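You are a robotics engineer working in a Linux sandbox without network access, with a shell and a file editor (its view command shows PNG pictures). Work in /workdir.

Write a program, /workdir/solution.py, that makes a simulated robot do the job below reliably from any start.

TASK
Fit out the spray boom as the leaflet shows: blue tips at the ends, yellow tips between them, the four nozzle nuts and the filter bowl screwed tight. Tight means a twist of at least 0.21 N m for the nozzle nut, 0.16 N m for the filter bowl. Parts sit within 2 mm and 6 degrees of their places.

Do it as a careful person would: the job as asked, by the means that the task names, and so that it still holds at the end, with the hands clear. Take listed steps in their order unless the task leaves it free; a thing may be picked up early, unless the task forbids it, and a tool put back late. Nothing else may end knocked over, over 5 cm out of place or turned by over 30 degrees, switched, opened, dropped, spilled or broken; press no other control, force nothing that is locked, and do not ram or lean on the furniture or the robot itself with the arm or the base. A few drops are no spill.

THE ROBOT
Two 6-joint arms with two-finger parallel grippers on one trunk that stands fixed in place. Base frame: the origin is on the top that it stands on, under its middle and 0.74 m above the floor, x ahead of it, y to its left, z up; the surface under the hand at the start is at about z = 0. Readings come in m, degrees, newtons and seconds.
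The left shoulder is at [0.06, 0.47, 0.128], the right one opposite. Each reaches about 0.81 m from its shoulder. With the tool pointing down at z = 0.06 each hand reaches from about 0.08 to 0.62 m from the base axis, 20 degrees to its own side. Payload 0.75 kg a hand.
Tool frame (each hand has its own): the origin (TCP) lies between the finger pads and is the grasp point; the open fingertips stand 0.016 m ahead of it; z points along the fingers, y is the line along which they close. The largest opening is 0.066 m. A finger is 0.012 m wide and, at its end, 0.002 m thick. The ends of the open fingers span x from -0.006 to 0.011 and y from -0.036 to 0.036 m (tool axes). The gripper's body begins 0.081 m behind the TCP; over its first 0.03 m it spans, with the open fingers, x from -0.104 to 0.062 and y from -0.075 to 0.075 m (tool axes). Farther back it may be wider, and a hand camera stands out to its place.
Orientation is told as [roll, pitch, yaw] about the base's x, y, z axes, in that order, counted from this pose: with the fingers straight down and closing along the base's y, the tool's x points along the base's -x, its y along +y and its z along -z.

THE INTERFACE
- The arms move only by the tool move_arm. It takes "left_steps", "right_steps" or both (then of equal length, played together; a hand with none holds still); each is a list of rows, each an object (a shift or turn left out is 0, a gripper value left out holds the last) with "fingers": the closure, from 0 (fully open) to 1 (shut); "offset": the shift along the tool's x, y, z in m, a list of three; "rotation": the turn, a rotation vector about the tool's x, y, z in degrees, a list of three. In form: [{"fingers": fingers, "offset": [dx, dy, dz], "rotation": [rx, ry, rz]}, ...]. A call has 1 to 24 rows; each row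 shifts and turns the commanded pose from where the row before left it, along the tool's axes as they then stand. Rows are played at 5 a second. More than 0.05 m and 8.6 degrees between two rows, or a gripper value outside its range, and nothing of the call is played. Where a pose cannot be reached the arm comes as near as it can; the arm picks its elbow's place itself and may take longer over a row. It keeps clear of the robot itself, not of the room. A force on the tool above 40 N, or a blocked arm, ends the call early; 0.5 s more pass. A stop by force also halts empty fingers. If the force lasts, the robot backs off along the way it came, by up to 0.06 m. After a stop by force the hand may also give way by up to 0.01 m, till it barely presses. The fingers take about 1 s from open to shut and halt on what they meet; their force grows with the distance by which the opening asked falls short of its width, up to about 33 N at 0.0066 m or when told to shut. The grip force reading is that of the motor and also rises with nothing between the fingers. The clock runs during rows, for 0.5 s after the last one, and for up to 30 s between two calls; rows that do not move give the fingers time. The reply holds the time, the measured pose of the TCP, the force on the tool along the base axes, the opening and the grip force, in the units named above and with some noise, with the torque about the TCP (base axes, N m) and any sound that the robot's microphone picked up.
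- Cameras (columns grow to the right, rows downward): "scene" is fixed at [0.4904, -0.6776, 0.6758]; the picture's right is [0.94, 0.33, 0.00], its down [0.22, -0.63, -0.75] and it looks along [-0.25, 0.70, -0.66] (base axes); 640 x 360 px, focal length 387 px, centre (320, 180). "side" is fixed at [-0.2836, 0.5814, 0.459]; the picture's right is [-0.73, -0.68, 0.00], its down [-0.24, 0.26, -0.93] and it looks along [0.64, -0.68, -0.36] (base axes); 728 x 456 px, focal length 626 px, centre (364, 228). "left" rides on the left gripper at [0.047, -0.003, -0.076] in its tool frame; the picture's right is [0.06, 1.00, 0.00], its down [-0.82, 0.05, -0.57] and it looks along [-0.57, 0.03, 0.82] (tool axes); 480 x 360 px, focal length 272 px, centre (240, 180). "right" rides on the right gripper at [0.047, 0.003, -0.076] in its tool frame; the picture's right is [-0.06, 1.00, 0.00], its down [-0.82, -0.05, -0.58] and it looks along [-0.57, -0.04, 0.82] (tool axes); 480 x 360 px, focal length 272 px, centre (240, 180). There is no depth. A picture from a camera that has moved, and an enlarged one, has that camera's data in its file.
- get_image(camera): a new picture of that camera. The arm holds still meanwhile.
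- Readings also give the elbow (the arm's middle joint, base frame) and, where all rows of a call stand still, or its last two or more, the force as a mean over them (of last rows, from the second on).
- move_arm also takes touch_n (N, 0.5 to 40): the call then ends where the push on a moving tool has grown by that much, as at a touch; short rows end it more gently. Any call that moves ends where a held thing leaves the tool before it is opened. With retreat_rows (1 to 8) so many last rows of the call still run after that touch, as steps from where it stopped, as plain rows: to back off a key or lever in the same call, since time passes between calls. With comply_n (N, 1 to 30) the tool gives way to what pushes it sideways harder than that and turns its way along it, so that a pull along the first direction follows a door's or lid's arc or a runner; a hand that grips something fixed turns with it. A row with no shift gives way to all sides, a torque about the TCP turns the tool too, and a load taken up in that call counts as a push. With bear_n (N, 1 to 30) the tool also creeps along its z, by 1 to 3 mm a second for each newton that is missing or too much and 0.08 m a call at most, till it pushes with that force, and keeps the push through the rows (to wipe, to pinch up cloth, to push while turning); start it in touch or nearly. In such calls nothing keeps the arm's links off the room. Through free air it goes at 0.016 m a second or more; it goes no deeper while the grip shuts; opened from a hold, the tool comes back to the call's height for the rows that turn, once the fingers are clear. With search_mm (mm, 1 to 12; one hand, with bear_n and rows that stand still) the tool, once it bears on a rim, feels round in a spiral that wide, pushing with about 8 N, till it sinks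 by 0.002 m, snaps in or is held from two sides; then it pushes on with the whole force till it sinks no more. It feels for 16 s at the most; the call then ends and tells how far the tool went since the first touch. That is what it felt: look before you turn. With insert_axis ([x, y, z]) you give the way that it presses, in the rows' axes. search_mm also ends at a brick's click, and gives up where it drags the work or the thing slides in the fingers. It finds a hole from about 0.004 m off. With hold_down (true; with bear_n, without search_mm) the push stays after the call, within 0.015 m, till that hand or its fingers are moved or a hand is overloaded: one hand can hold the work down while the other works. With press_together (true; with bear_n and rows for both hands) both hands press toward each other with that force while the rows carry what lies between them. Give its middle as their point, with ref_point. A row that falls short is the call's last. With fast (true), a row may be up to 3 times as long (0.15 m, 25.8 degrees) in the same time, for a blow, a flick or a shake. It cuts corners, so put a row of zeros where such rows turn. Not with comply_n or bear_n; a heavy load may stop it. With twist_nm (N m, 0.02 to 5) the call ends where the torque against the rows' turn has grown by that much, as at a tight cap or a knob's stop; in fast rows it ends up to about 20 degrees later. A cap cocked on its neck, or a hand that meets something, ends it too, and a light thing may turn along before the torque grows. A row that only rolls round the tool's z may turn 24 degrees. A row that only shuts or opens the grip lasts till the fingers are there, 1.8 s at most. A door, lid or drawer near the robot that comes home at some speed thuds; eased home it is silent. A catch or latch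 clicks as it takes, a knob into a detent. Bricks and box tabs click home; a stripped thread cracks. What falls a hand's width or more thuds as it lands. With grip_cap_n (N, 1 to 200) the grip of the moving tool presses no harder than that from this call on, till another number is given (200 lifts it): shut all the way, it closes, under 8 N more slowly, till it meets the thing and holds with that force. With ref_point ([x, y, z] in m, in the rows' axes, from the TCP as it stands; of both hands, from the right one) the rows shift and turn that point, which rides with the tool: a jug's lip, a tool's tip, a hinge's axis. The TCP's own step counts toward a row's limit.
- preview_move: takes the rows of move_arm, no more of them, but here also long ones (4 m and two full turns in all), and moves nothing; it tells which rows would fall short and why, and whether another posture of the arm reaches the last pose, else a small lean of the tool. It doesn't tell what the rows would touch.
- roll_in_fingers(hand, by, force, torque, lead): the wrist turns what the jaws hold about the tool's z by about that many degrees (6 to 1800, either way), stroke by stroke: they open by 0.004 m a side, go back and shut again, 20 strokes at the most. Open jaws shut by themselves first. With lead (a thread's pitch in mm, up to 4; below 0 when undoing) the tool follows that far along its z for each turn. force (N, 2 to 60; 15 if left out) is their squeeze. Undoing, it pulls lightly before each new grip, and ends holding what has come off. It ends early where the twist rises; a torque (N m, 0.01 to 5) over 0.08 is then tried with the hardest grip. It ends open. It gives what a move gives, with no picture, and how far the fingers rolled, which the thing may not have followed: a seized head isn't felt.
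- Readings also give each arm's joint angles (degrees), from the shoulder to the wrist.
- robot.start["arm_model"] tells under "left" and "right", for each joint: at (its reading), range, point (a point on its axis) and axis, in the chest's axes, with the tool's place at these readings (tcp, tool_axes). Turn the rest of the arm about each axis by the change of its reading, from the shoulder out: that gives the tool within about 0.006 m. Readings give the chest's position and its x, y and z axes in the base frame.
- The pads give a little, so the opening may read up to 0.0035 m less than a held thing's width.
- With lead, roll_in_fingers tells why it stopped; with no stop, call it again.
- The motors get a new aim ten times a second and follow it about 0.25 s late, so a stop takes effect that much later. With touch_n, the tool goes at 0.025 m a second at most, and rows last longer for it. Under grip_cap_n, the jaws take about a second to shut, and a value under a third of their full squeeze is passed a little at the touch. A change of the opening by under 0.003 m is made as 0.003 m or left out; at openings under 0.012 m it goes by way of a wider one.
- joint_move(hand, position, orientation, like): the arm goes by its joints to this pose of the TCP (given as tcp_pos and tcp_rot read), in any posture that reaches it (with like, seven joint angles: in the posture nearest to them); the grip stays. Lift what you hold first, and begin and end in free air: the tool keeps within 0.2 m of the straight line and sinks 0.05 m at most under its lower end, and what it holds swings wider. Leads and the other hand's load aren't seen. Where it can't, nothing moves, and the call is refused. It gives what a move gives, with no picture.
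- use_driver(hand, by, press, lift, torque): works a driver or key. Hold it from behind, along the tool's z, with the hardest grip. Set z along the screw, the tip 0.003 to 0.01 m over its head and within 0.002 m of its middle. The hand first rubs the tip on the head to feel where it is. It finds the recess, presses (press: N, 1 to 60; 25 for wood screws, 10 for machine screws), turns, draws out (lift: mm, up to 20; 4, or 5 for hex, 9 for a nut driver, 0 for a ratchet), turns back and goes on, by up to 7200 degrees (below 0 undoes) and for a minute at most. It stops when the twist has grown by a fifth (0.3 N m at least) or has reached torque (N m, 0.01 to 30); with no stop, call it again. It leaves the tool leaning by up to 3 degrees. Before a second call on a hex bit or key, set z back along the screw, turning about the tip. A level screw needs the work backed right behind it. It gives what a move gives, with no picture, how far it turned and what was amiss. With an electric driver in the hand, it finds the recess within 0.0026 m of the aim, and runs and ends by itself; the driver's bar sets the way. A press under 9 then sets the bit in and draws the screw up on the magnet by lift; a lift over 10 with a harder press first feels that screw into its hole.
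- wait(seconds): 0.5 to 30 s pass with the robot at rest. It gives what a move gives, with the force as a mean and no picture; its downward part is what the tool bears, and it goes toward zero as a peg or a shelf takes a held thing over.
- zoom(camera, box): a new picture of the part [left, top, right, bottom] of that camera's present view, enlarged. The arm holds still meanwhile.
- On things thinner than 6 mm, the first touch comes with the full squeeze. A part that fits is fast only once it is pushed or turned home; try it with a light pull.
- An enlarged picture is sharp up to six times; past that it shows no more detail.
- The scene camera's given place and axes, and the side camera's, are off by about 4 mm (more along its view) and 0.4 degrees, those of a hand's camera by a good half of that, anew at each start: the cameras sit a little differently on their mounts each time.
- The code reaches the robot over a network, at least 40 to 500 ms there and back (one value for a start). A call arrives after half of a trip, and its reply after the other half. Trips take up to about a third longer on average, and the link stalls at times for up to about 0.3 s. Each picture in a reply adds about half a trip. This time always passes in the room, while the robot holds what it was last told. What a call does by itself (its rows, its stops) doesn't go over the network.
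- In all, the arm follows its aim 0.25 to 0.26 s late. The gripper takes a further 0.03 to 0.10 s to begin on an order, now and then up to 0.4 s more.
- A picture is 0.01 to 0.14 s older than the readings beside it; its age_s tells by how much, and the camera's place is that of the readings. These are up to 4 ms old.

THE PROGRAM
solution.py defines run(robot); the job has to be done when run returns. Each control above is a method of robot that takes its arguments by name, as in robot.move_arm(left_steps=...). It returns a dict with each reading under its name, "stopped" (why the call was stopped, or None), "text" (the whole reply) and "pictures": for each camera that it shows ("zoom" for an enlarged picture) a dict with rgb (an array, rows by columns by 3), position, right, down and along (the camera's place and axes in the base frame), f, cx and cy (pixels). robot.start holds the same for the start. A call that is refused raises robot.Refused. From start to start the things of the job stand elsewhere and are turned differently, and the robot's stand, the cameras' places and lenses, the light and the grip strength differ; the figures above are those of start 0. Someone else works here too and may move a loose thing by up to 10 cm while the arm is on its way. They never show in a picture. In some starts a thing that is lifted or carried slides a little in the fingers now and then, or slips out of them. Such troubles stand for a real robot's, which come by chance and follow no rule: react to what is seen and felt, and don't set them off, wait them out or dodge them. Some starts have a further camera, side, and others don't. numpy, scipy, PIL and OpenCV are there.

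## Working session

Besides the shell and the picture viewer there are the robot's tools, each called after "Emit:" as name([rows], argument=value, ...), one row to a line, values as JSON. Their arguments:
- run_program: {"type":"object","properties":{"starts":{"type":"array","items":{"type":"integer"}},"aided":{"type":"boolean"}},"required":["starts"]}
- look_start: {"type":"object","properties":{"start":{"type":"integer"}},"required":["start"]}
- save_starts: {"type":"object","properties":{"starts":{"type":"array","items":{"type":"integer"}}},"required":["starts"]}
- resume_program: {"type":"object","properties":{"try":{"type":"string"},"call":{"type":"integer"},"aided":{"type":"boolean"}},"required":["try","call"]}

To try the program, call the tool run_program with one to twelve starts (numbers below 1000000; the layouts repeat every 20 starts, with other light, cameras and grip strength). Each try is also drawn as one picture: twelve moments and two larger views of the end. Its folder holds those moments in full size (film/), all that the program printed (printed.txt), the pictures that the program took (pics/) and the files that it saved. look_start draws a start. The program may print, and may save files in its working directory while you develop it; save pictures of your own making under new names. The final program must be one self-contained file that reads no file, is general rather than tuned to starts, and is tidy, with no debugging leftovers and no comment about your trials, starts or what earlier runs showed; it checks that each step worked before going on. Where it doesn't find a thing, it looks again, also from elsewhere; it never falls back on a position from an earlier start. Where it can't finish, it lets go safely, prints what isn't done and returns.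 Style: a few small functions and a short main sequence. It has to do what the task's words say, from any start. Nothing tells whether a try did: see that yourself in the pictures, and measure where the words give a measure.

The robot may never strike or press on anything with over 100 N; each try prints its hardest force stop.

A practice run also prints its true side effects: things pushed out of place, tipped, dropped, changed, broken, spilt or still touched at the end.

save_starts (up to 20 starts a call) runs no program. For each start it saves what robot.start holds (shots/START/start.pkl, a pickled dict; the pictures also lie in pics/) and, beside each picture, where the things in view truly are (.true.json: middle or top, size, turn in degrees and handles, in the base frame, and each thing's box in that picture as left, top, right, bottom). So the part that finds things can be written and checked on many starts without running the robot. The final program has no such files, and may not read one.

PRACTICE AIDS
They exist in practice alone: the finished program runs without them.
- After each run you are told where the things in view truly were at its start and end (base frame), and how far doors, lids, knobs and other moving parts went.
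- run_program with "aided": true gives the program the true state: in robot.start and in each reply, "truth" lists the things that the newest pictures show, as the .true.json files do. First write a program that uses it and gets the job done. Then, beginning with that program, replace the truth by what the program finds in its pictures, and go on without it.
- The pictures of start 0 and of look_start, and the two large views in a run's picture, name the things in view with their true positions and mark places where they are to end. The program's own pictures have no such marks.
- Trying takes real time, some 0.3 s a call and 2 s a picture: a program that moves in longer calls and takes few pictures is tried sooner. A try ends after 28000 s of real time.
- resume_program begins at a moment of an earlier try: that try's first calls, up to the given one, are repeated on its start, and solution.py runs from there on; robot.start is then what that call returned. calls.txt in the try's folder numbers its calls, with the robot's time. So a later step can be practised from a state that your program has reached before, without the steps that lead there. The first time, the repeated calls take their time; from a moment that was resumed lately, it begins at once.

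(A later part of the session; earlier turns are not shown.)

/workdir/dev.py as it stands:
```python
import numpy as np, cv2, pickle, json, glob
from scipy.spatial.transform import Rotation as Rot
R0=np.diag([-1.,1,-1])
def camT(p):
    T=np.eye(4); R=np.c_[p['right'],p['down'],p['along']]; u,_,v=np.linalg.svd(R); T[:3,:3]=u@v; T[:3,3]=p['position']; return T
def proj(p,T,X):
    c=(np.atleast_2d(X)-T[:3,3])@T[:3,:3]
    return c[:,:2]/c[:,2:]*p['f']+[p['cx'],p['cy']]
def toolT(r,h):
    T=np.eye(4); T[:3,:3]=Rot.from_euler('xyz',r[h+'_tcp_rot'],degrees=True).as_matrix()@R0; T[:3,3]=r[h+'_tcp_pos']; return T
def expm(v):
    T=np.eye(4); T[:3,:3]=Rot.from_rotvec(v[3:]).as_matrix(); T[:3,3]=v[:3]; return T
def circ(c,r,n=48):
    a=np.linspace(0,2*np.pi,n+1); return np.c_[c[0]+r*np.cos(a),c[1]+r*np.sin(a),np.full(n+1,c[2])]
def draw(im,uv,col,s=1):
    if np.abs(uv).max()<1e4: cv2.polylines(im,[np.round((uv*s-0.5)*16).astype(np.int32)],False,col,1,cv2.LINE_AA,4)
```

View /workdir/v/a.png

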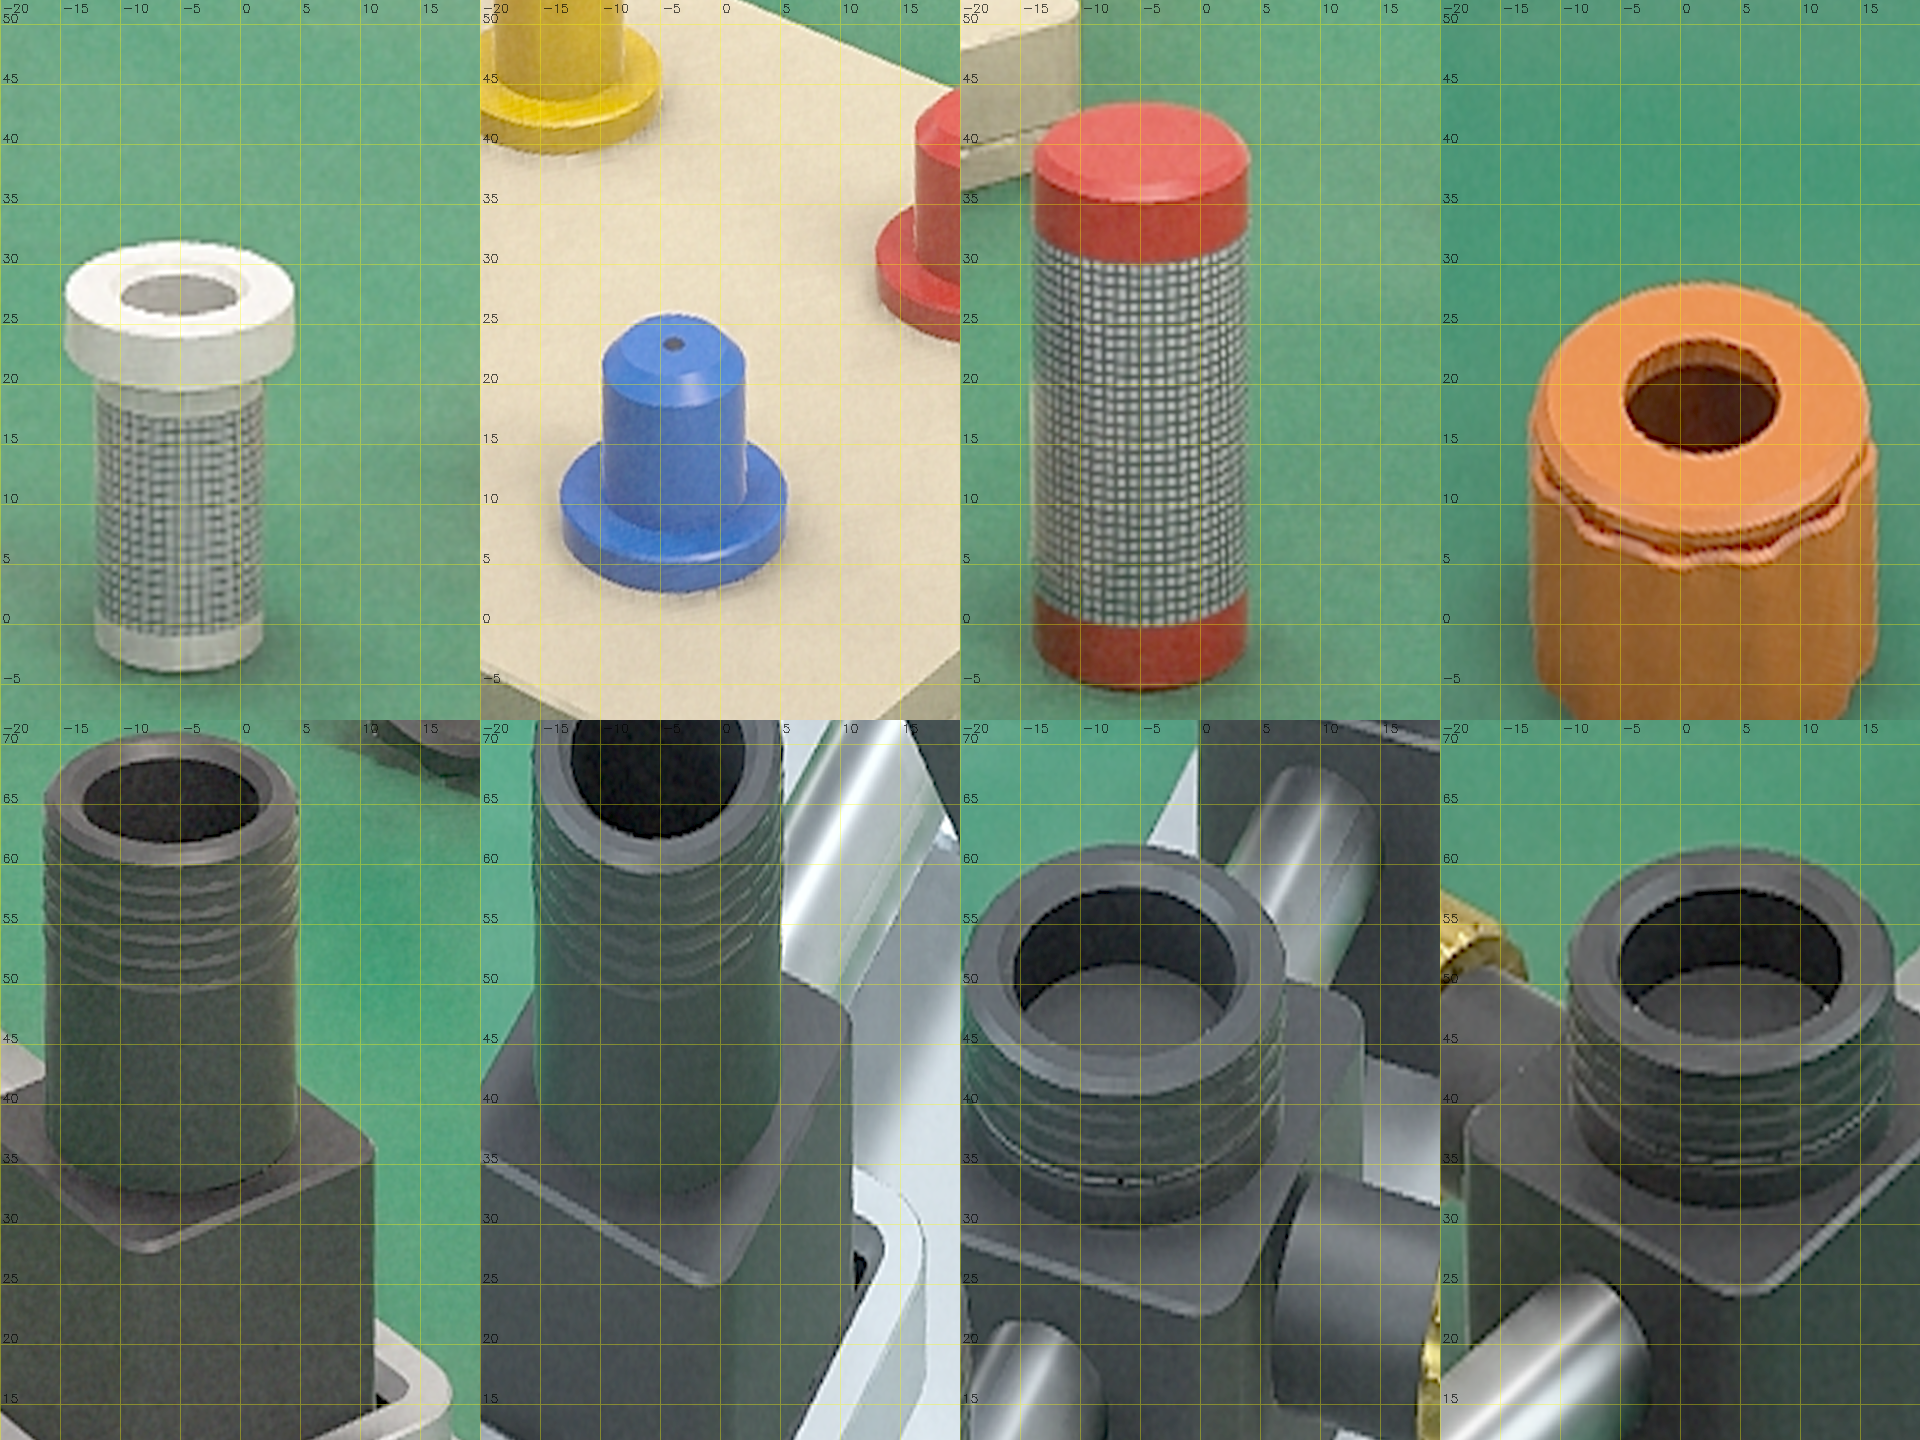

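```bash
cd /workdir; cat > fitdev.py <<'E'
from dev import *
from scipy.optimize import least_squares
from scipy.ndimage import map_coordinates
def ring(x,y,z,r,n=36):
    a=np.arange(n)*2*np.pi/n; return np.c_[x+r*np.cos(a),y+r*np.sin(a),np.full(n,z)]
def cyl(x,y,*rz): return np.vstack([ring(x,y,z,r) for r,z in rz])
def box(x,y,hx,hy,z0,z1,r):
    a=(np.arange(20)+.5)*np.pi/10
    P=np.c_[x+np.sign(np.cos(a))*(hx-r)+r*np.cos(a)/np.cos(np.pi/20),y+np.sign(np.sin(a))*(hy-r)+r*np.sin(a)/np.cos(np.pi/20)]
    return np.vstack([np.c_[P,np.full(20,z)] for z in(z0,z1)])
G0=dict(y1=60,y2=180,bh=13,bz=40,mh=17,mz=40,sr=10.5,bore=7.3,borez=66.8,nr=13.5,nz=52,nbore=9.3,nborez=50.8,pw=22,pl=222,pz=10,px=0,bz0=10,tr=6,tz=26)
def boom(g):
    S=[]
    for y in(-g['y2'],-g['y1'],g['y1'],g['y2']):
        S.append(('dark',box(0,y,g['bh'],g['bh'],g['bz0'] if abs(y)<100 else 18,g['bz'],2.5)))
        S.append(('dark',cyl(0,y,(g['sr'],40),(g['sr'],67),(g['sr']-1,68))))
        S.append(('hole',ring(0,y,g['borez'],g['bore'])))
    S.append(('dark',box(0,0,g['mh'],g['mh'],g['bz0'],g['mz'],3)))
    S.append(('dark',cyl(0,0,(g['nr'],40),(g['nr'],g['nz']-1),(g['nr']-1,g['nz']))))
    S.append(('hole',ring(0,0,g['nborez'],g['nbore'])))
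    S.append(('plate',box(g['px'],0,g['pw'],g['pl'],g['pz']-.01,g['pz'],4)))
    return [(k,v/1000) for k,v in S]
def chans(rgb):
    a=cv2.GaussianBlur(rgb.astype(np.float32),(0,0),.7); R,G,B=a.transpose(2,0,1)
    return dict(dark=-np.minimum(a.max(2),110)/60,hole=-np.log(a.mean(2)+12)*1.2,plate=np.minimum(R,140)/90)
def fingers(p,T):
    z=p['f']/271.7
    m=np.zeros(p['rgb'].shape[:2],np.uint8)
    for P in ([(0,175),(153,126),(165,155),(95,360),(0,360)],[(480,165),(333,116),(323,145),(410,360),(480,360)]):
        cv2.fillPoly(m,[np.round((np.array(P)-[240,180])*z+[p['cx'],p['cy']]).astype(np.int32)],1)
    return m
def samples(p,T,S,off,mask,step=4):
    H=[]
    for k,V in S:
        c=(V+off-T[:3,3])@T[:3,:3]
        if c[:,2].min()<.01 and k!='plate': H.append(None); continue
        if k=='plate':
            idx=np.arange(20); H.append((idx,None)); continue
        uv=proj(p,T,V+off); idx=cv2.convexHull(uv.astype(np.float32),returnPoints=False)[:,0]; H.append((idx,uv[idx].astype(np.float32)))
    out=[]
    h,w=mask.shape
    for s,(k,V) in enumerate(S):
        if H[s] is None: continue
        idx=H[s][0]; A=idx; B=np.roll(idx,-1)
        L=np.linalg.norm(V[A]-V[B],axis=1); cum=np.r_[0,np.cumsum(L)]
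        t=np.arange(0,cum[-1],.0012 if k!='plate' else .003); e=np.searchsorted(cum,t,'right')-1; fr=(t-cum[e])/L[e]
        X=V[A[e]]*(1-fr[:,None])+V[B[e]]*fr[:,None]+off; D=(V[B[e]]-V[A[e]])/L[e,None]
        front=((X-T[:3,3])@T[:3,2])>.02
        uv=proj(p,T,X); tg=proj(p,T,X+D*1e-4)-uv; tg/=np.linalg.norm(tg,axis=1)[:,None]; n=np.c_[tg[:,1],-tg[:,0]]
        if k=='plate': n=-n
        ok=front&(uv[:,0]>4)&(uv[:,0]<w-4)&(uv[:,1]>4)&(uv[:,1]<h-4)
        ok[ok]=mask[uv[ok,1].astype(int),uv[ok,0].astype(int)]==0
        if k!='hole':
            for s2,(k2,_) in enumerate(S):
                if s2!=s and k2=='dark' and H[s2] is not None:
                    for i in np.nonzero(ok)[0]:
                        if cv2.pointPolygonTest(H[s2][1],tuple(uv[i]),True)>-2: ok[i]=False
        out+= [(s,k,A[e[i]],B[e[i]],fr[i],uv[i],n[i]) for i in np.nonzero(ok)[0]]
    return out
def search(C,sm,rng):
    t=np.arange(-rng,rng+.01,.5); res=[]
    for s,k,a,b,fr,uv,n in sm:
        q=uv+t[:,None]*n-.5; v=map_coordinates(C[k],[q[:,1],q[:,0]],order=1,mode='nearest')
        g=v[:-2]-v[2:]; i=np.argmax(g*np.exp(-.5*(t[1:-1]/rng)**2))
        if g[i]<.05 or i==0 or i==len(g)-1: continue
        d=.5*(g[i-1]-g[i+1])/min(g[i-1]-2*g[i]+g[i+1],-1e-6)
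        res.append((s,a,b,fr,uv+n*(t[i+1]+np.clip(d,-1,1)*.5),n))
    return res
def resid(p,T,S,off,M):
    if not M: return np.zeros(0)
    X=np.array([S[s][1][a]*(1-fr)+S[s][1][b]*fr for s,a,b,fr,_,_ in M])+off
    return ((proj(p,T,X)-np.array([m[4] for m in M]))*np.array([m[5] for m in M])).sum(1)
def show(p,T,S,off,s=1.5):
    im=cv2.resize(p['rgb'][:,:,::-1],None,fx=s,fy=s); im=(255*(im/255.)**.6).astype(np.uint8)
    for m in samples(p,T,S,off,fingers(p,T)): cv2.circle(im,tuple(np.round((m[5]*s-.5)*16).astype(int)),12,(0,255,255),-1,cv2.LINE_AA,4)
    return im
E
cat > f1.py <<'E'
from fitdev import *
L=pickle.load(open('runs/005_start0/log.pkl','rb'))
off=np.array([.207,-.05,0]); S=boom(G0)
use=list(range(0,22,2))+list(range(36,46,2))
ims=[];res={}
for k in use:
    e=L[k]; p=e['pic']; T0=camT(p); C=chans(p['rgb']); mask=fingers(p,T0); tcp=np.array(e['read'][e['hand']+'_tcp_pos'])
    def Tx(x):
        D=expm(x); D[:3,3]+=tcp-D[:3,:3]@tcp; return D@T0
    best=None
    for yaw in(-4,0,4):
      x=np.array([0,0,0,0,0,np.radians(yaw)])
      for rng in(20,14,9,6,4,3,3):
        sm=samples(p,Tx(x),S,off,mask); M=search(C,sm,rng)
        r=least_squares(lambda x:np.r_[resid(p,Tx(x),S,off,M),x[:3]/.004,x[3:]/.04],x,loss='cauchy',f_scale=rng/4,x_scale=[.001]*3+[.01]*3,max_nfev=6); x=r.x
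      sc=(np.abs(r.fun[:-6])<1).sum()/len(sm)
      if best is None or sc>best[0]: best=(sc,x)
    sc,x=best; res[k]=Tx(x)
    print(k,e['hand'],round(sc,2),(x[:3]*1000).round(1),np.degrees(x[3:]).round(2),e['read'][e['hand']+'_joint angles'])
    ims.append(show(p,Tx(x),S,off,1))
pickle.dump(res,open('cams0.pkl','wb'))
cv2.imwrite('v/a.png',np.vstack([np.hstack(ims[i:i+4]) for i in range(0,16,4)]))
E
time python3 f1.py
```

```text
0 right 0.55 [1.7 3.8 0.1] [ 0.82  1.59 -3.82] [69.4, 20.0, 0.0, 67.1, -0.1, 94.9, 68.8]
2 right 0.57 [0.2 3.9 2.5] [ 0.75  1.53 -3.78] [75.4, 16.6, 0.0, 75.7, 0.0, 89.8, 75.1]
4 right 0.52 [-2.1  4.   0.9] [ 0.61  0.76 -3.84] [69.1, 19.8, 0.0, 82.4, 0.0, 78.5, 69.2]
6 right 0.41 [-2.7  3.6  0.6] [ 0.75 -0.11 -3.48] [66.7, 13.0, 0.0, 96.2, 0.0, 72.8, 66.7]
8 right 0.51 [-1.7  3.4 -2.8] [-0.08 -1.16 -2.75] [57.5, -6.4, 0.0, 119.9, 0.0, 68.2, 57.5]
10 right 0.74 [  4.3   4.6 -12.5] [-0.35  1.26 -3.79] [57.5, -6.5, 0.0, 120.0, -0.1, 68.1, 12.3]
12 right 0.58 [ 2.3  1.7 -1.4] [ 1.17  0.78 -3.76] [57.5, -6.6, 0.0, 120.0, -0.1, 67.9, -32.4]
14 right 0.69 [-2.7  5.6  0. ] [ 0.41 -2.15 -3.65] [57.3, -6.7, 0.0, 120.1, 0.1, 67.8, 116.7]
16 right 0.55 [-0.2  0.4  4.3] [-0.01 -1.07 -3.73] [69.0, 20.0, 0.0, 84.7, 0.0, 76.2, -20.7]
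18 right 0.52 [1.3 7.  0.6] [ 1.04  1.8  -3.85] [69.1, 20.4, 0.0, 84.2, 0.1, 76.3, 158.5]
20 right 0.51 [-4.7  4.1  1.6] [-1.08 -2.8  -3.73] [56.5, 20.0, 0.0, 84.1, 20.6, 91.9, 54.8]
36 left 0.51 [8.2 7.3 2.8] [1.42 5.25 1.15] [69.1, 18.3, 0.0, 72.0, 0.1, 90.7, 68.8]
38 left 0.55 [ 4.5  6.8 -3.5] [2.17 3.36 1.39] [65.6, 9.5, 0.0, 100.9, 0.1, 71.2, 65.3]
40 left 0.51 [6.5 8.4 2.9] [1.15 5.05 1.46] [71.1, 29.7, 0.0, 69.1, 0.1, 82.1, 70.8]
42 left 0.52 [ 5.1 10.9  6.3] [1.51 3.11 2.09] [71.2, 29.8, 0.0, 69.0, 0.0, 82.1, 11.2]
44 left 0.59 [3.7 6.6 0.7] [ 1.12  3.32 -0.64] [65.7, 9.5, 0.0, 100.8, -0.1, 71.3, 125.3]
real	0m30.130s
user	0m29.611s
sys	0m0.162s
```

View /workdir/v/a.png

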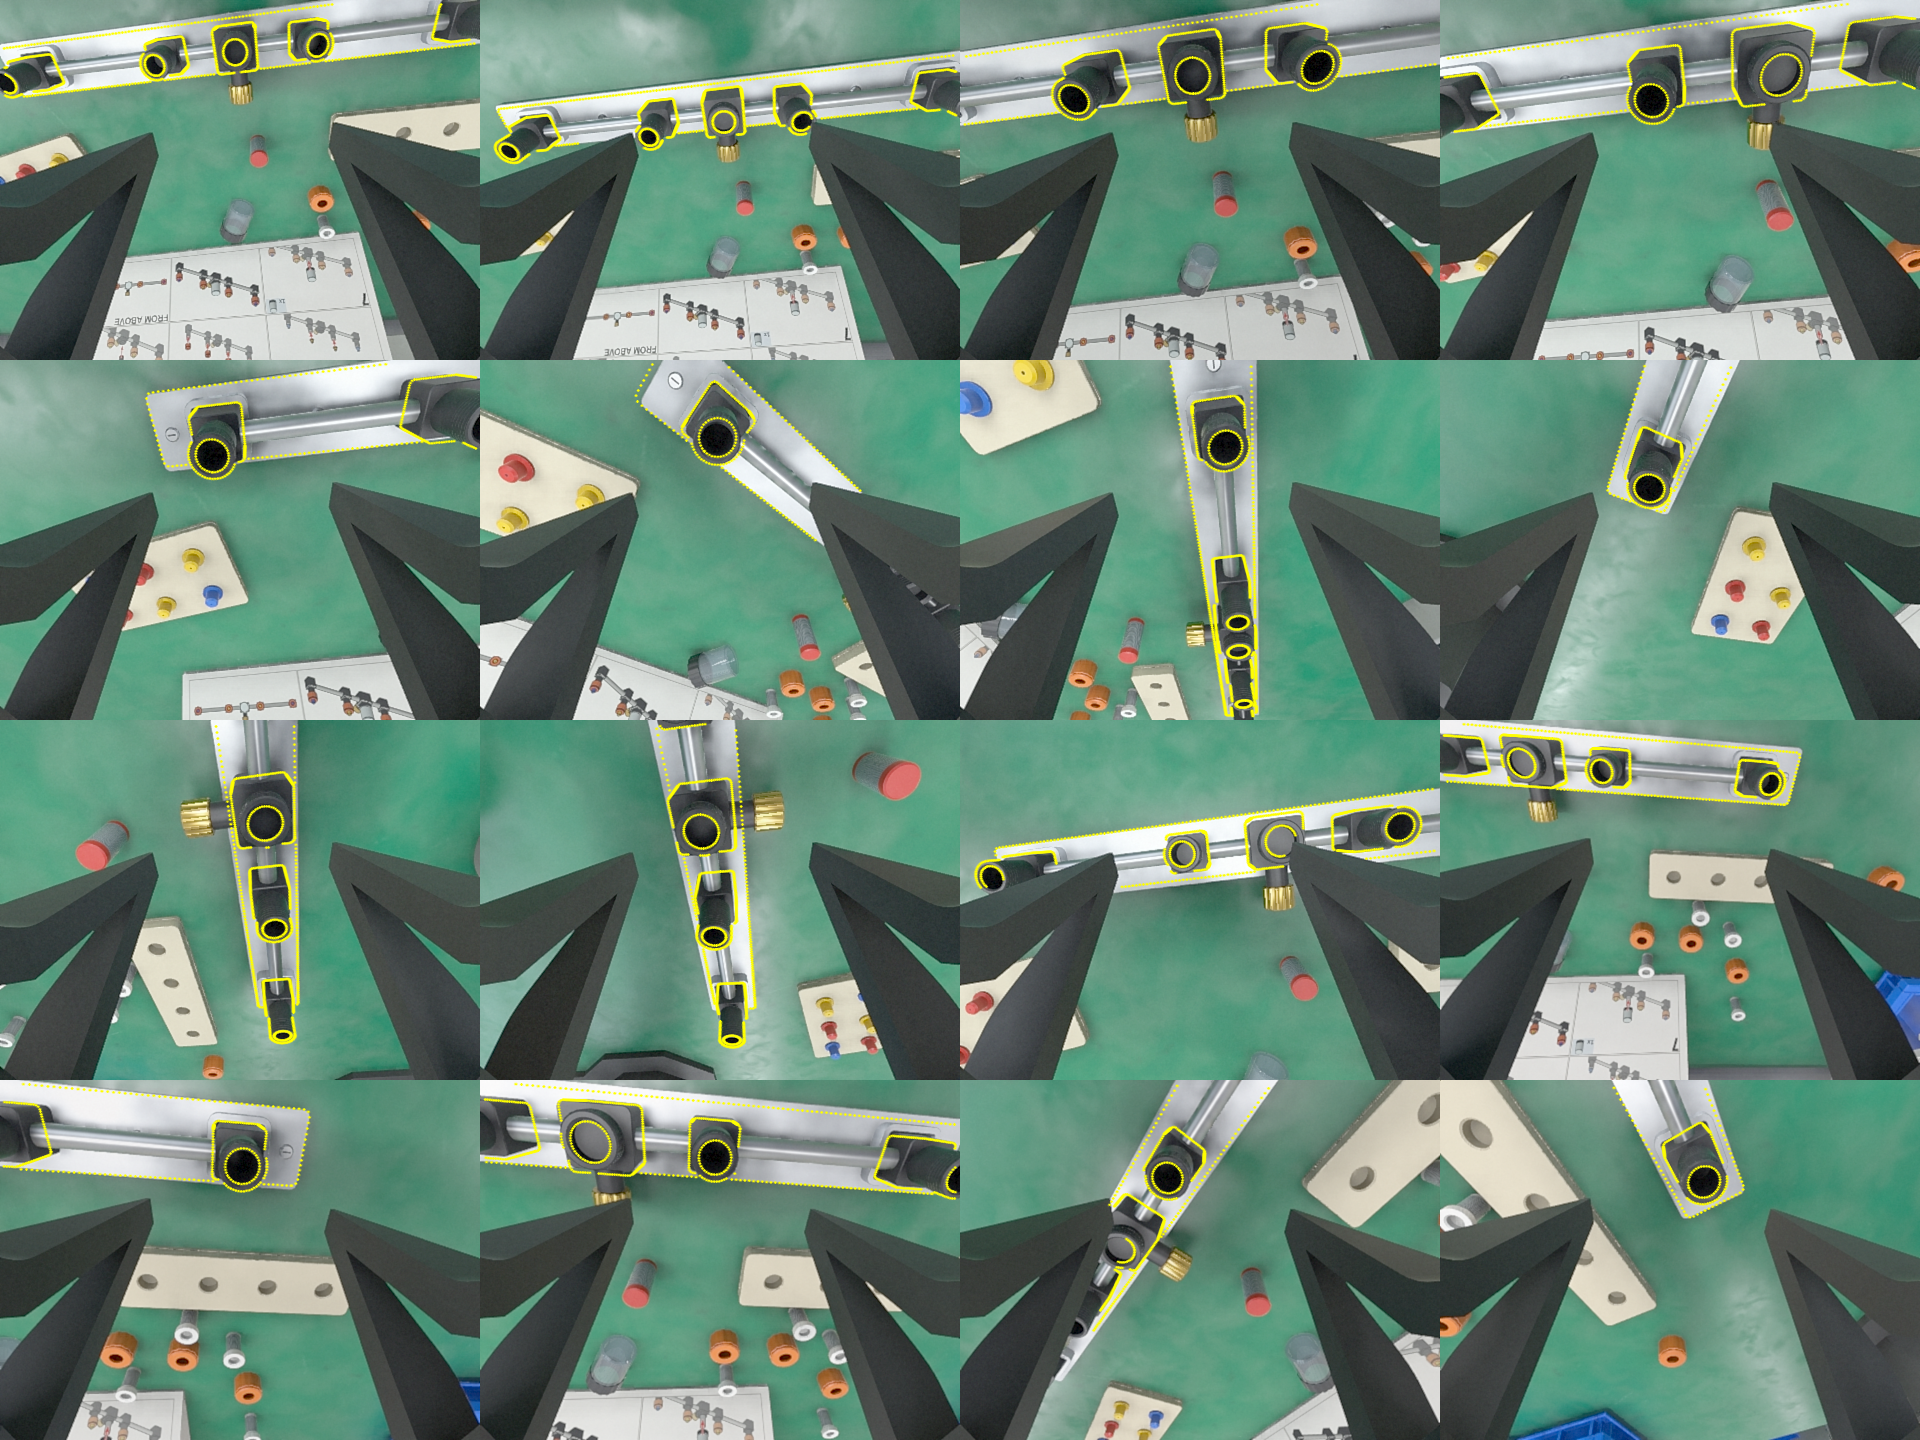

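```bash
cd /workdir; cat > f2.py <<'E'
from fitdev import *
import scipy.sparse as sp
L=pickle.load(open('runs/005_start0/log.pkl','rb')); cams=pickle.load(open('cams0.pkl','rb'))
off=np.array([.207,-.05,0])
groups=[]
for k,T in cams.items():
    D=T@np.linalg.inv(camT(L[k]['pic']))
    groups.append(dict(k=k,off=off,piv=np.array(L[k]['read'][L[k]['hand']+'_tcp_pos']),D=D,pics=[L[k]['pic'],L[k+1]['pic']],hand=True))
for d,ks,o,sh in(('006_start3',(6,7,8,9,10),[.157,-.05,0],4.),('006_start3',(17,18,19,20),[.157,-.05,0],-6.)):
    M=pickle.load(open(f'runs/{d}/log.pkl','rb')); T=camT(M[ks[0]]['pic']); D=np.eye(4); D[:3,3]=-T[:3,0]*sh/1000
    groups.append(dict(k=d,off=np.array(o),piv=np.array(o),D=D,pics=[M[k]['pic'] for k in ks],hand=False))
for g in groups:
    g['C']=[chans(p['rgb']) for p in g['pics']]; g['mask']=[fingers(p,None)*g['hand'] for p in g['pics']]
G=dict(G0,pw=24,pz=6,bz0=10); free=['y1','bh','bz','mh','mz','sr','bore','borez','nr','nz','nbore','nborez','pw','pl','pz','px','bz0']
def Tg(g,x,p):
    D=expm(x); D[:3,3]+=g['piv']-D[:3,:3]@g['piv']; return D@g['D']@camT(p)
for it,rng in enumerate((8,8,6,5,4,3,3,2,2)):
    S=boom(G); rows=[]; n=len(groups)*6+len(free); H=np.zeros((n,n)); b=np.zeros(n); tot=[]
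    dS=[boom({**G,f:G[f]+.01}) for f in free]
    for gi,g in enumerate(groups):
        for p,C,mask in zip(g['pics'],g['C'],g['mask']):
            z=p['f']/271.7 if g['hand'] else 3; sc=z**.5
            T=Tg(g,np.zeros(6),p); M=search(C,samples(p,T,S,g['off'],mask),rng*sc)
            if not M: continue
            r=resid(p,T,S,g['off'],M)/sc; J=np.zeros((len(r),n))
            for j in range(6):
                x=np.zeros(6); x[j]=1e-5; J[:,gi*6+j]=(resid(p,Tg(g,x,p),S,g['off'],M)/sc-r)/1e-5
            for j in range(len(free)): J[:,len(groups)*6+j]=(resid(p,T,dS[j],g['off'],M)/sc-r)/.01
            w=1/(1+(r/(rng/4))**2); H+=J.T@(J*w[:,None]); b+=J.T@(w*r); tot+=list(r)
    H+=np.diag(([1/.01**2]*3+[1/.05**2]*3)*len(groups)+[.1]*len(free))
    x=-np.linalg.solve(H,b)*1.2
    for gi,g in enumerate(groups):
        D=expm(x[gi*6:gi*6+6]); D[:3,3]+=g['piv']-D[:3,:3]@g['piv']; g['D']=D@g['D']
    for j,f in enumerate(free): G[f]+=x[len(groups)*6+j]
    print(it,np.median(np.abs(tot)).round(3),{k:round(float(v),2) for k,v in G.items()})
S=boom(G); ims=[]
for g in groups:
    if not g['hand']: continue
    e=L[g['k']]; D=g['D']
    print(g['k'],e['hand'],((D[:3,:3]@g['piv']+D[:3,3]-g['piv'])*1000).round(1),Rot.from_matrix(D[:3,:3]).as_rotvec(degrees=True).round(2),e['read'][e['hand']+'_joint angles'])
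for gi,pi in((1,0),(1,1),(3,1),(4,0),(7,1),(8,1),(9,1),(10,1),(13,0),(16,2),(16,4),(17,2)):
    g=groups[gi]; p=g['pics'][pi]; im=show(p,Tg(g,np.zeros(6),p),S,g['off'],1.3); ims.append(im[:468,:624])
cv2.imwrite('v/a.png',np.vstack([np.hstack(ims[i:i+3]) for i in range(0,12,3)]))
E
time python3 f2.py
```

```text
0 1.14 {'y1': 59.99, 'y2': 180.0, 'bh': 12.74, 'bz': 40.29, 'mh': 16.43, 'mz': 41.0, 'sr': 10.52, 'bore': 7.26, 'borez': 68.05, 'nr': 13.75, 'nz': 52.33, 'nbore': 9.54, 'nborez': 51.53, 'pw': 23.98, 'pl': 222.79, 'pz': 9.83, 'px': 0.04, 'bz0': 11.1, 'tr': 6.0, 'tz': 26.0}
1 0.528 {'y1': 60.03, 'y2': 180.0, 'bh': 12.73, 'bz': 40.52, 'mh': 16.29, 'mz': 40.99, 'sr': 10.55, 'bore': 7.28, 'borez': 68.11, 'nr': 13.73, 'nz': 52.55, 'nbore': 9.59, 'nborez': 51.56, 'pw': 23.96, 'pl': 222.29, 'pz': 10.33, 'px': 0.03, 'bz0': 11.04, 'tr': 6.0, 'tz': 26.0}
2 0.473 {'y1': 60.0, 'y2': 180.0, 'bh': 12.71, 'bz': 40.41, 'mh': 16.27, 'mz': 40.46, 'sr': 10.56, 'bore': 7.29, 'borez': 67.92, 'nr': 13.68, 'nz': 52.67, 'nbore': 9.57, 'nborez': 51.38, 'pw': 23.98, 'pl': 222.3, 'pz': 10.23, 'px': 0.03, 'bz0': 10.93, 'tr': 6.0, 'tz': 26.0}
3 0.438 {'y1': 59.99, 'y2': 180.0, 'bh': 12.7, 'bz': 40.2, 'mh': 16.25, 'mz': 39.85, 'sr': 10.55, 'bore': 7.3, 'borez': 67.64, 'nr': 13.7, 'nz': 52.44, 'nbore': 9.55, 'nborez': 51.14, 'pw': 23.97, 'pl': 222.3, 'pz': 10.08, 'px': 0.02, 'bz0': 10.77, 'tr': 6.0, 'tz': 26.0}
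4 0.407 {'y1': 59.99, 'y2': 180.0, 'bh': 12.68, 'bz': 39.95, 'mh': 16.24, 'mz': 39.29, 'sr': 10.52, 'bore': 7.3, 'borez': 67.29, 'nr': 13.7, 'nz': 52.13, 'nbore': 9.52, 'nborez': 50.84, 'pw': 23.97, 'pl': 222.32, 'pz': 9.89, 'px': -0.0, 'bz0': 10.59, 'tr': 6.0, 'tz': 26.0}
5 0.373 {'y1': 59.98, 'y2': 180.0, 'bh': 12.67, 'bz': 39.82, 'mh': 16.22, 'mz': 38.98, 'sr': 10.51, 'bore': 7.31, 'borez': 67.09, 'nr': 13.67, 'nz': 51.98, 'nbore': 9.47, 'nborez': 50.7, 'pw': 23.97, 'pl': 222.34, 'pz': 9.75, 'px': -0.03, 'bz0': 10.46, 'tr': 6.0, 'tz': 26.0}
6 0.349 {'y1': 59.98, 'y2': 180.0, 'bh': 12.66, 'bz': 39.82, 'mh': 16.21, 'mz': 38.92, 'sr': 10.51, 'bore': 7.32, 'borez': 67.05, 'nr': 13.66, 'nz': 51.96, 'nbore': 9.45, 'nborez': 50.71, 'pw': 23.97, 'pl': 222.32, 'pz': 9.72, 'px': -0.04, 'bz0': 10.44, 'tr': 6.0, 'tz': 26.0}
7 0.308 {'y1': 59.97, 'y2': 180.0, 'bh': 12.65, 'bz': 39.79, 'mh': 16.2, 'mz': 38.89, 'sr': 10.51, 'bore': 7.33, 'borez': 66.97, 'nr': 13.63, 'nz': 51.95, 'nbore': 9.41, 'nborez': 50.71, 'pw': 23.97, 'pl': 222.2, 'pz': 9.65, 'px': -0.04, 'bz0': 10.43, 'tr': 6.0, 'tz': 26.0}
8 0.293 {'y1': 59.97, 'y2': 180.0, 'bh': 12.65, 'bz': 39.8, 'mh': 16.18, 'mz': 38.9, 'sr': 10.51, 'bore': 7.34, 'borez': 66.95, 'nr': 13.61, 'nz': 51.98, 'nbore': 9.39, 'nborez': 50.72, 'pw': 23.96, 'pl': 222.05, 'pz': 9.63, 'px': -0.06, 'bz0': 10.42, 'tr': 6.0, 'tz': 26.0}
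0 right [-3.   3.6  1.1] [ 0.94 -0.21 -3.7 ] [69.4, 20.0, 0.0, 67.1, -0.1, 94.9, 68.8]
2 right [-4.2  4.1  1. ] [ 0.75 -0.35 -3.74] [75.4, 16.6, 0.0, 75.7, 0.0, 89.8, 75.1]
4 right [-3.4  3.7  1.4] [ 0.85 -0.31 -3.8 ] [69.1, 19.8, 0.0, 82.4, 0.0, 78.5, 69.2]
6 right [-3.   3.3  0.8] [ 1.31 -0.32 -3.69] [66.7, 13.0, 0.0, 96.2, 0.0, 72.8, 66.7]
8 right [-2.5  3.3  1.5] [ 0.87 -0.51 -3.73] [57.5, -6.4, 0.0, 119.9, 0.0, 68.2, 57.5]
10 right [-0.8  0.2  0.5] [ 2.59 -0.61 -3.25] [57.5, -6.5, 0.0, 120.0, -0.1, 68.1, 12.3]
12 right [1.2 0.9 2.3] [ 0.53 -0.72 -3.75] [57.5, -6.6, 0.0, 120.0, -0.1, 67.9, -32.4]
14 right [-1.5  7.3  0.8] [-0.75 -0.65 -3.91] [57.3, -6.7, 0.0, 120.1, 0.1, 67.8, 116.7]
16 right [0.3 1.2 1.2] [ 0.76 -0.52 -3.73] [69.0, 20.0, 0.0, 84.7, 0.0, 76.2, -20.7]
18 right [-0.9  7.4  1.3] [ 1.03 -0.52 -3.82] [69.1, 20.4, 0.0, 84.2, 0.1, 76.3, 158.5]
20 right [-1.9  3.4  1.4] [-0.91 -0.61 -3.72] [56.5, 20.0, 0.0, 84.1, 20.6, 91.9, 54.8]
36 left [4.  8.1 3.5] [1.18 3.45 1.08] [69.1, 18.3, 0.0, 72.0, 0.1, 90.7, 68.8]
38 left [2.7 7.3 2.1] [1.24 3.31 2.15] [65.6, 9.5, 0.0, 100.9, 0.1, 71.2, 65.3]
40 left [5.  8.3 3.3] [1.22 3.34 1.58] [71.1, 29.7, 0.0, 69.1, 0.1, 82.1, 70.8]
42 left [ 5.5 10.4  3. ] [0.86 3.33 1.63] [71.2, 29.8, 0.0, 69.0, 0.0, 82.1, 11.2]
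44 left [4.  6.5 1.9] [0.99 3.5  2.07] [65.7, 9.5, 0.0, 100.8, -0.1, 71.3, 125.3]
real	0m17.788s
user	0m33.856s
sys	0m0.271s
```

View /workdir/v/a.png

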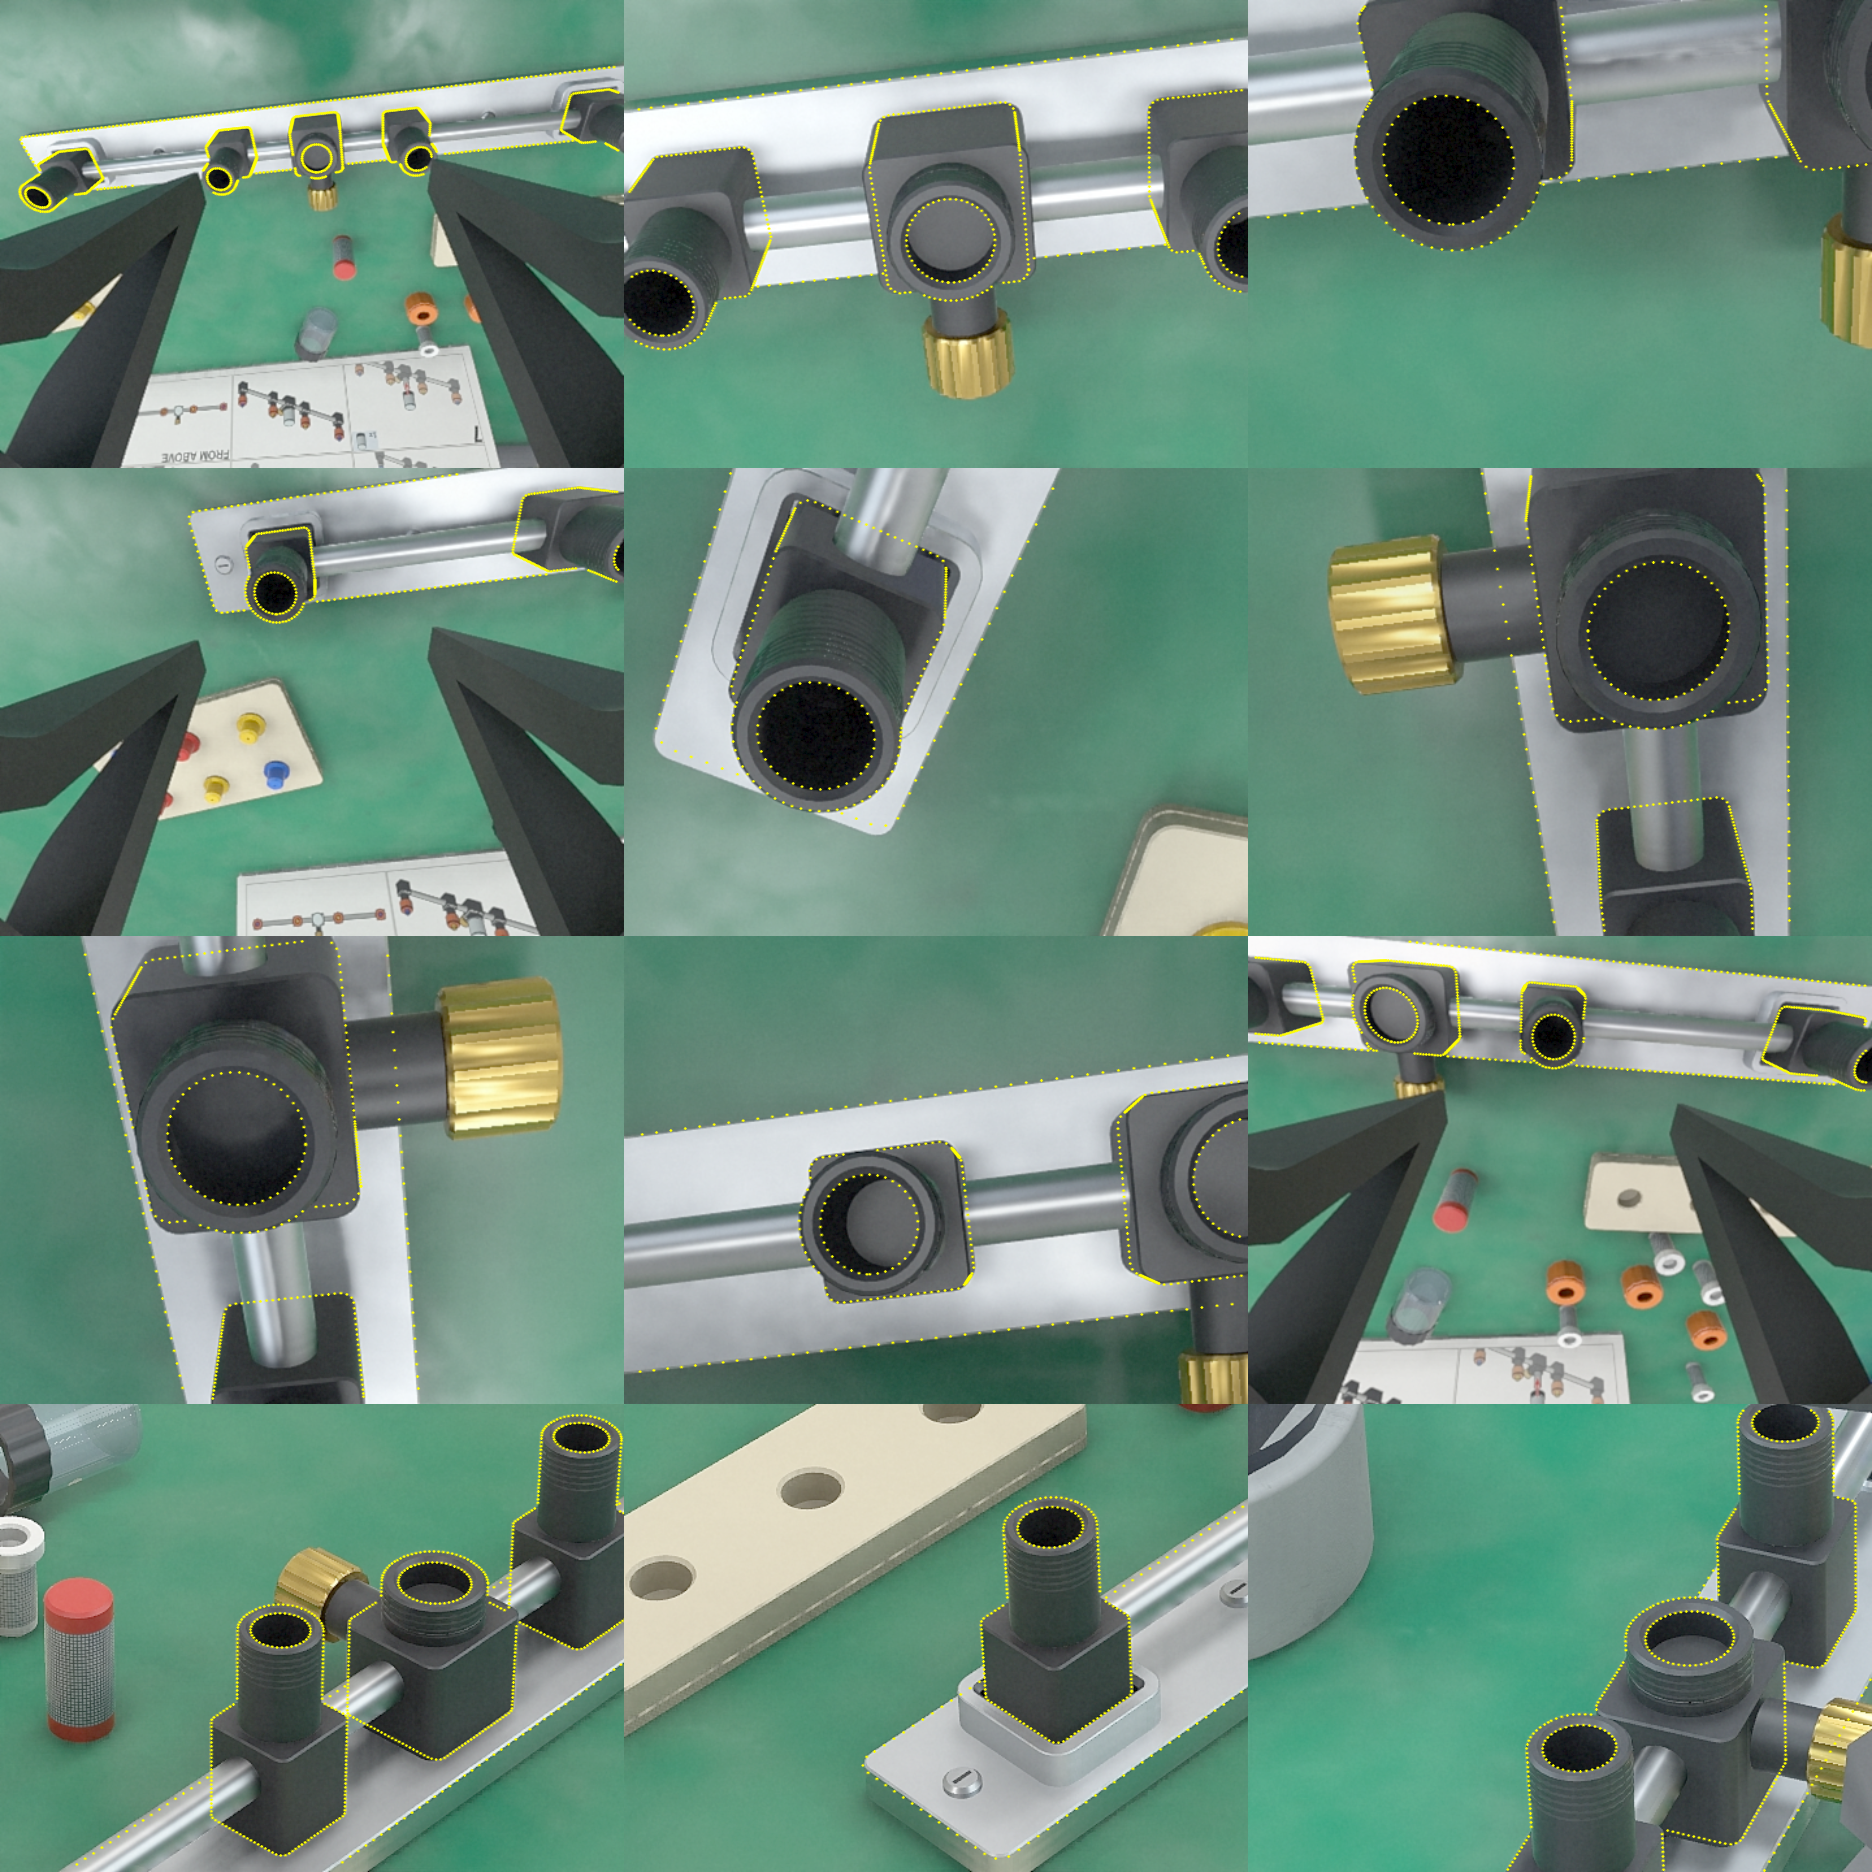

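```bash
cd /workdir; cat > solution.py <<'E'
import numpy as np, cv2, time, pickle
from scipy.spatial.transform import Rotation as Rot
R0=np.diag([-1.,1,-1])
def run(robot):
    h='right'; S={}
    def upd(r):
        S['r']=r; S['p']=np.array(r[h+'_tcp_pos']); S['R']=Rot.from_euler('xyz',r[h+'_tcp_rot'],degrees=True).as_matrix()@R0
    def mv(ds,**k):
        upd(robot.move_arm(right_steps=[{'offset':(S['R'].T@np.array(d)).tolist()} for d in ds],**k))
    def pr(tag,t): print(tag,((S['p']-t)*1000).round(1),S['r'][h+'_tcp_rot'],S['r'][h+'_wrist_force'],S['r'][h+'_joint angles'],S['r']['clock'])
    t=np.array([0.25,-0.1,0.14])
    upd(robot.joint_move(hand=h,position=t.tolist(),orientation=[0,0,0])); pr('jm',t)
    for i in range(4): upd(robot.wait(seconds=1)); pr('wait',t)
    for i in range(4): mv([[0,0,0]]); pr('zero',t)
    rng=np.random.default_rng(0)
    for trial in range(5):
        t=t+rng.normal(size=3)*[.003,.003,.003]
        for i in range(7):
            mv([t-S['p'],[0,0,0]]); pr('int%d'%trial,t)
        upd(robot.wait(seconds=1)); pr('   wait',t)
    upd(robot.joint_move(hand=h,position=t.tolist(),orientation=[0,0,0])); pr('jm',t)
    for amp in(.004,.008,.012):
      for trial in range(4):
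        d=rng.normal(size=3)*[.003,.003,.003]; t=t+d
        w=np.array([np.array([1,0,1.])*amp*(-1)**k*(1-k/12) for k in range(13)])
        w=np.vstack([[0,0,0],w+d]); mv(list(np.diff(w,axis=0))); pr('dith%.3f'%amp,t)
E
```

```text
(no output)
```

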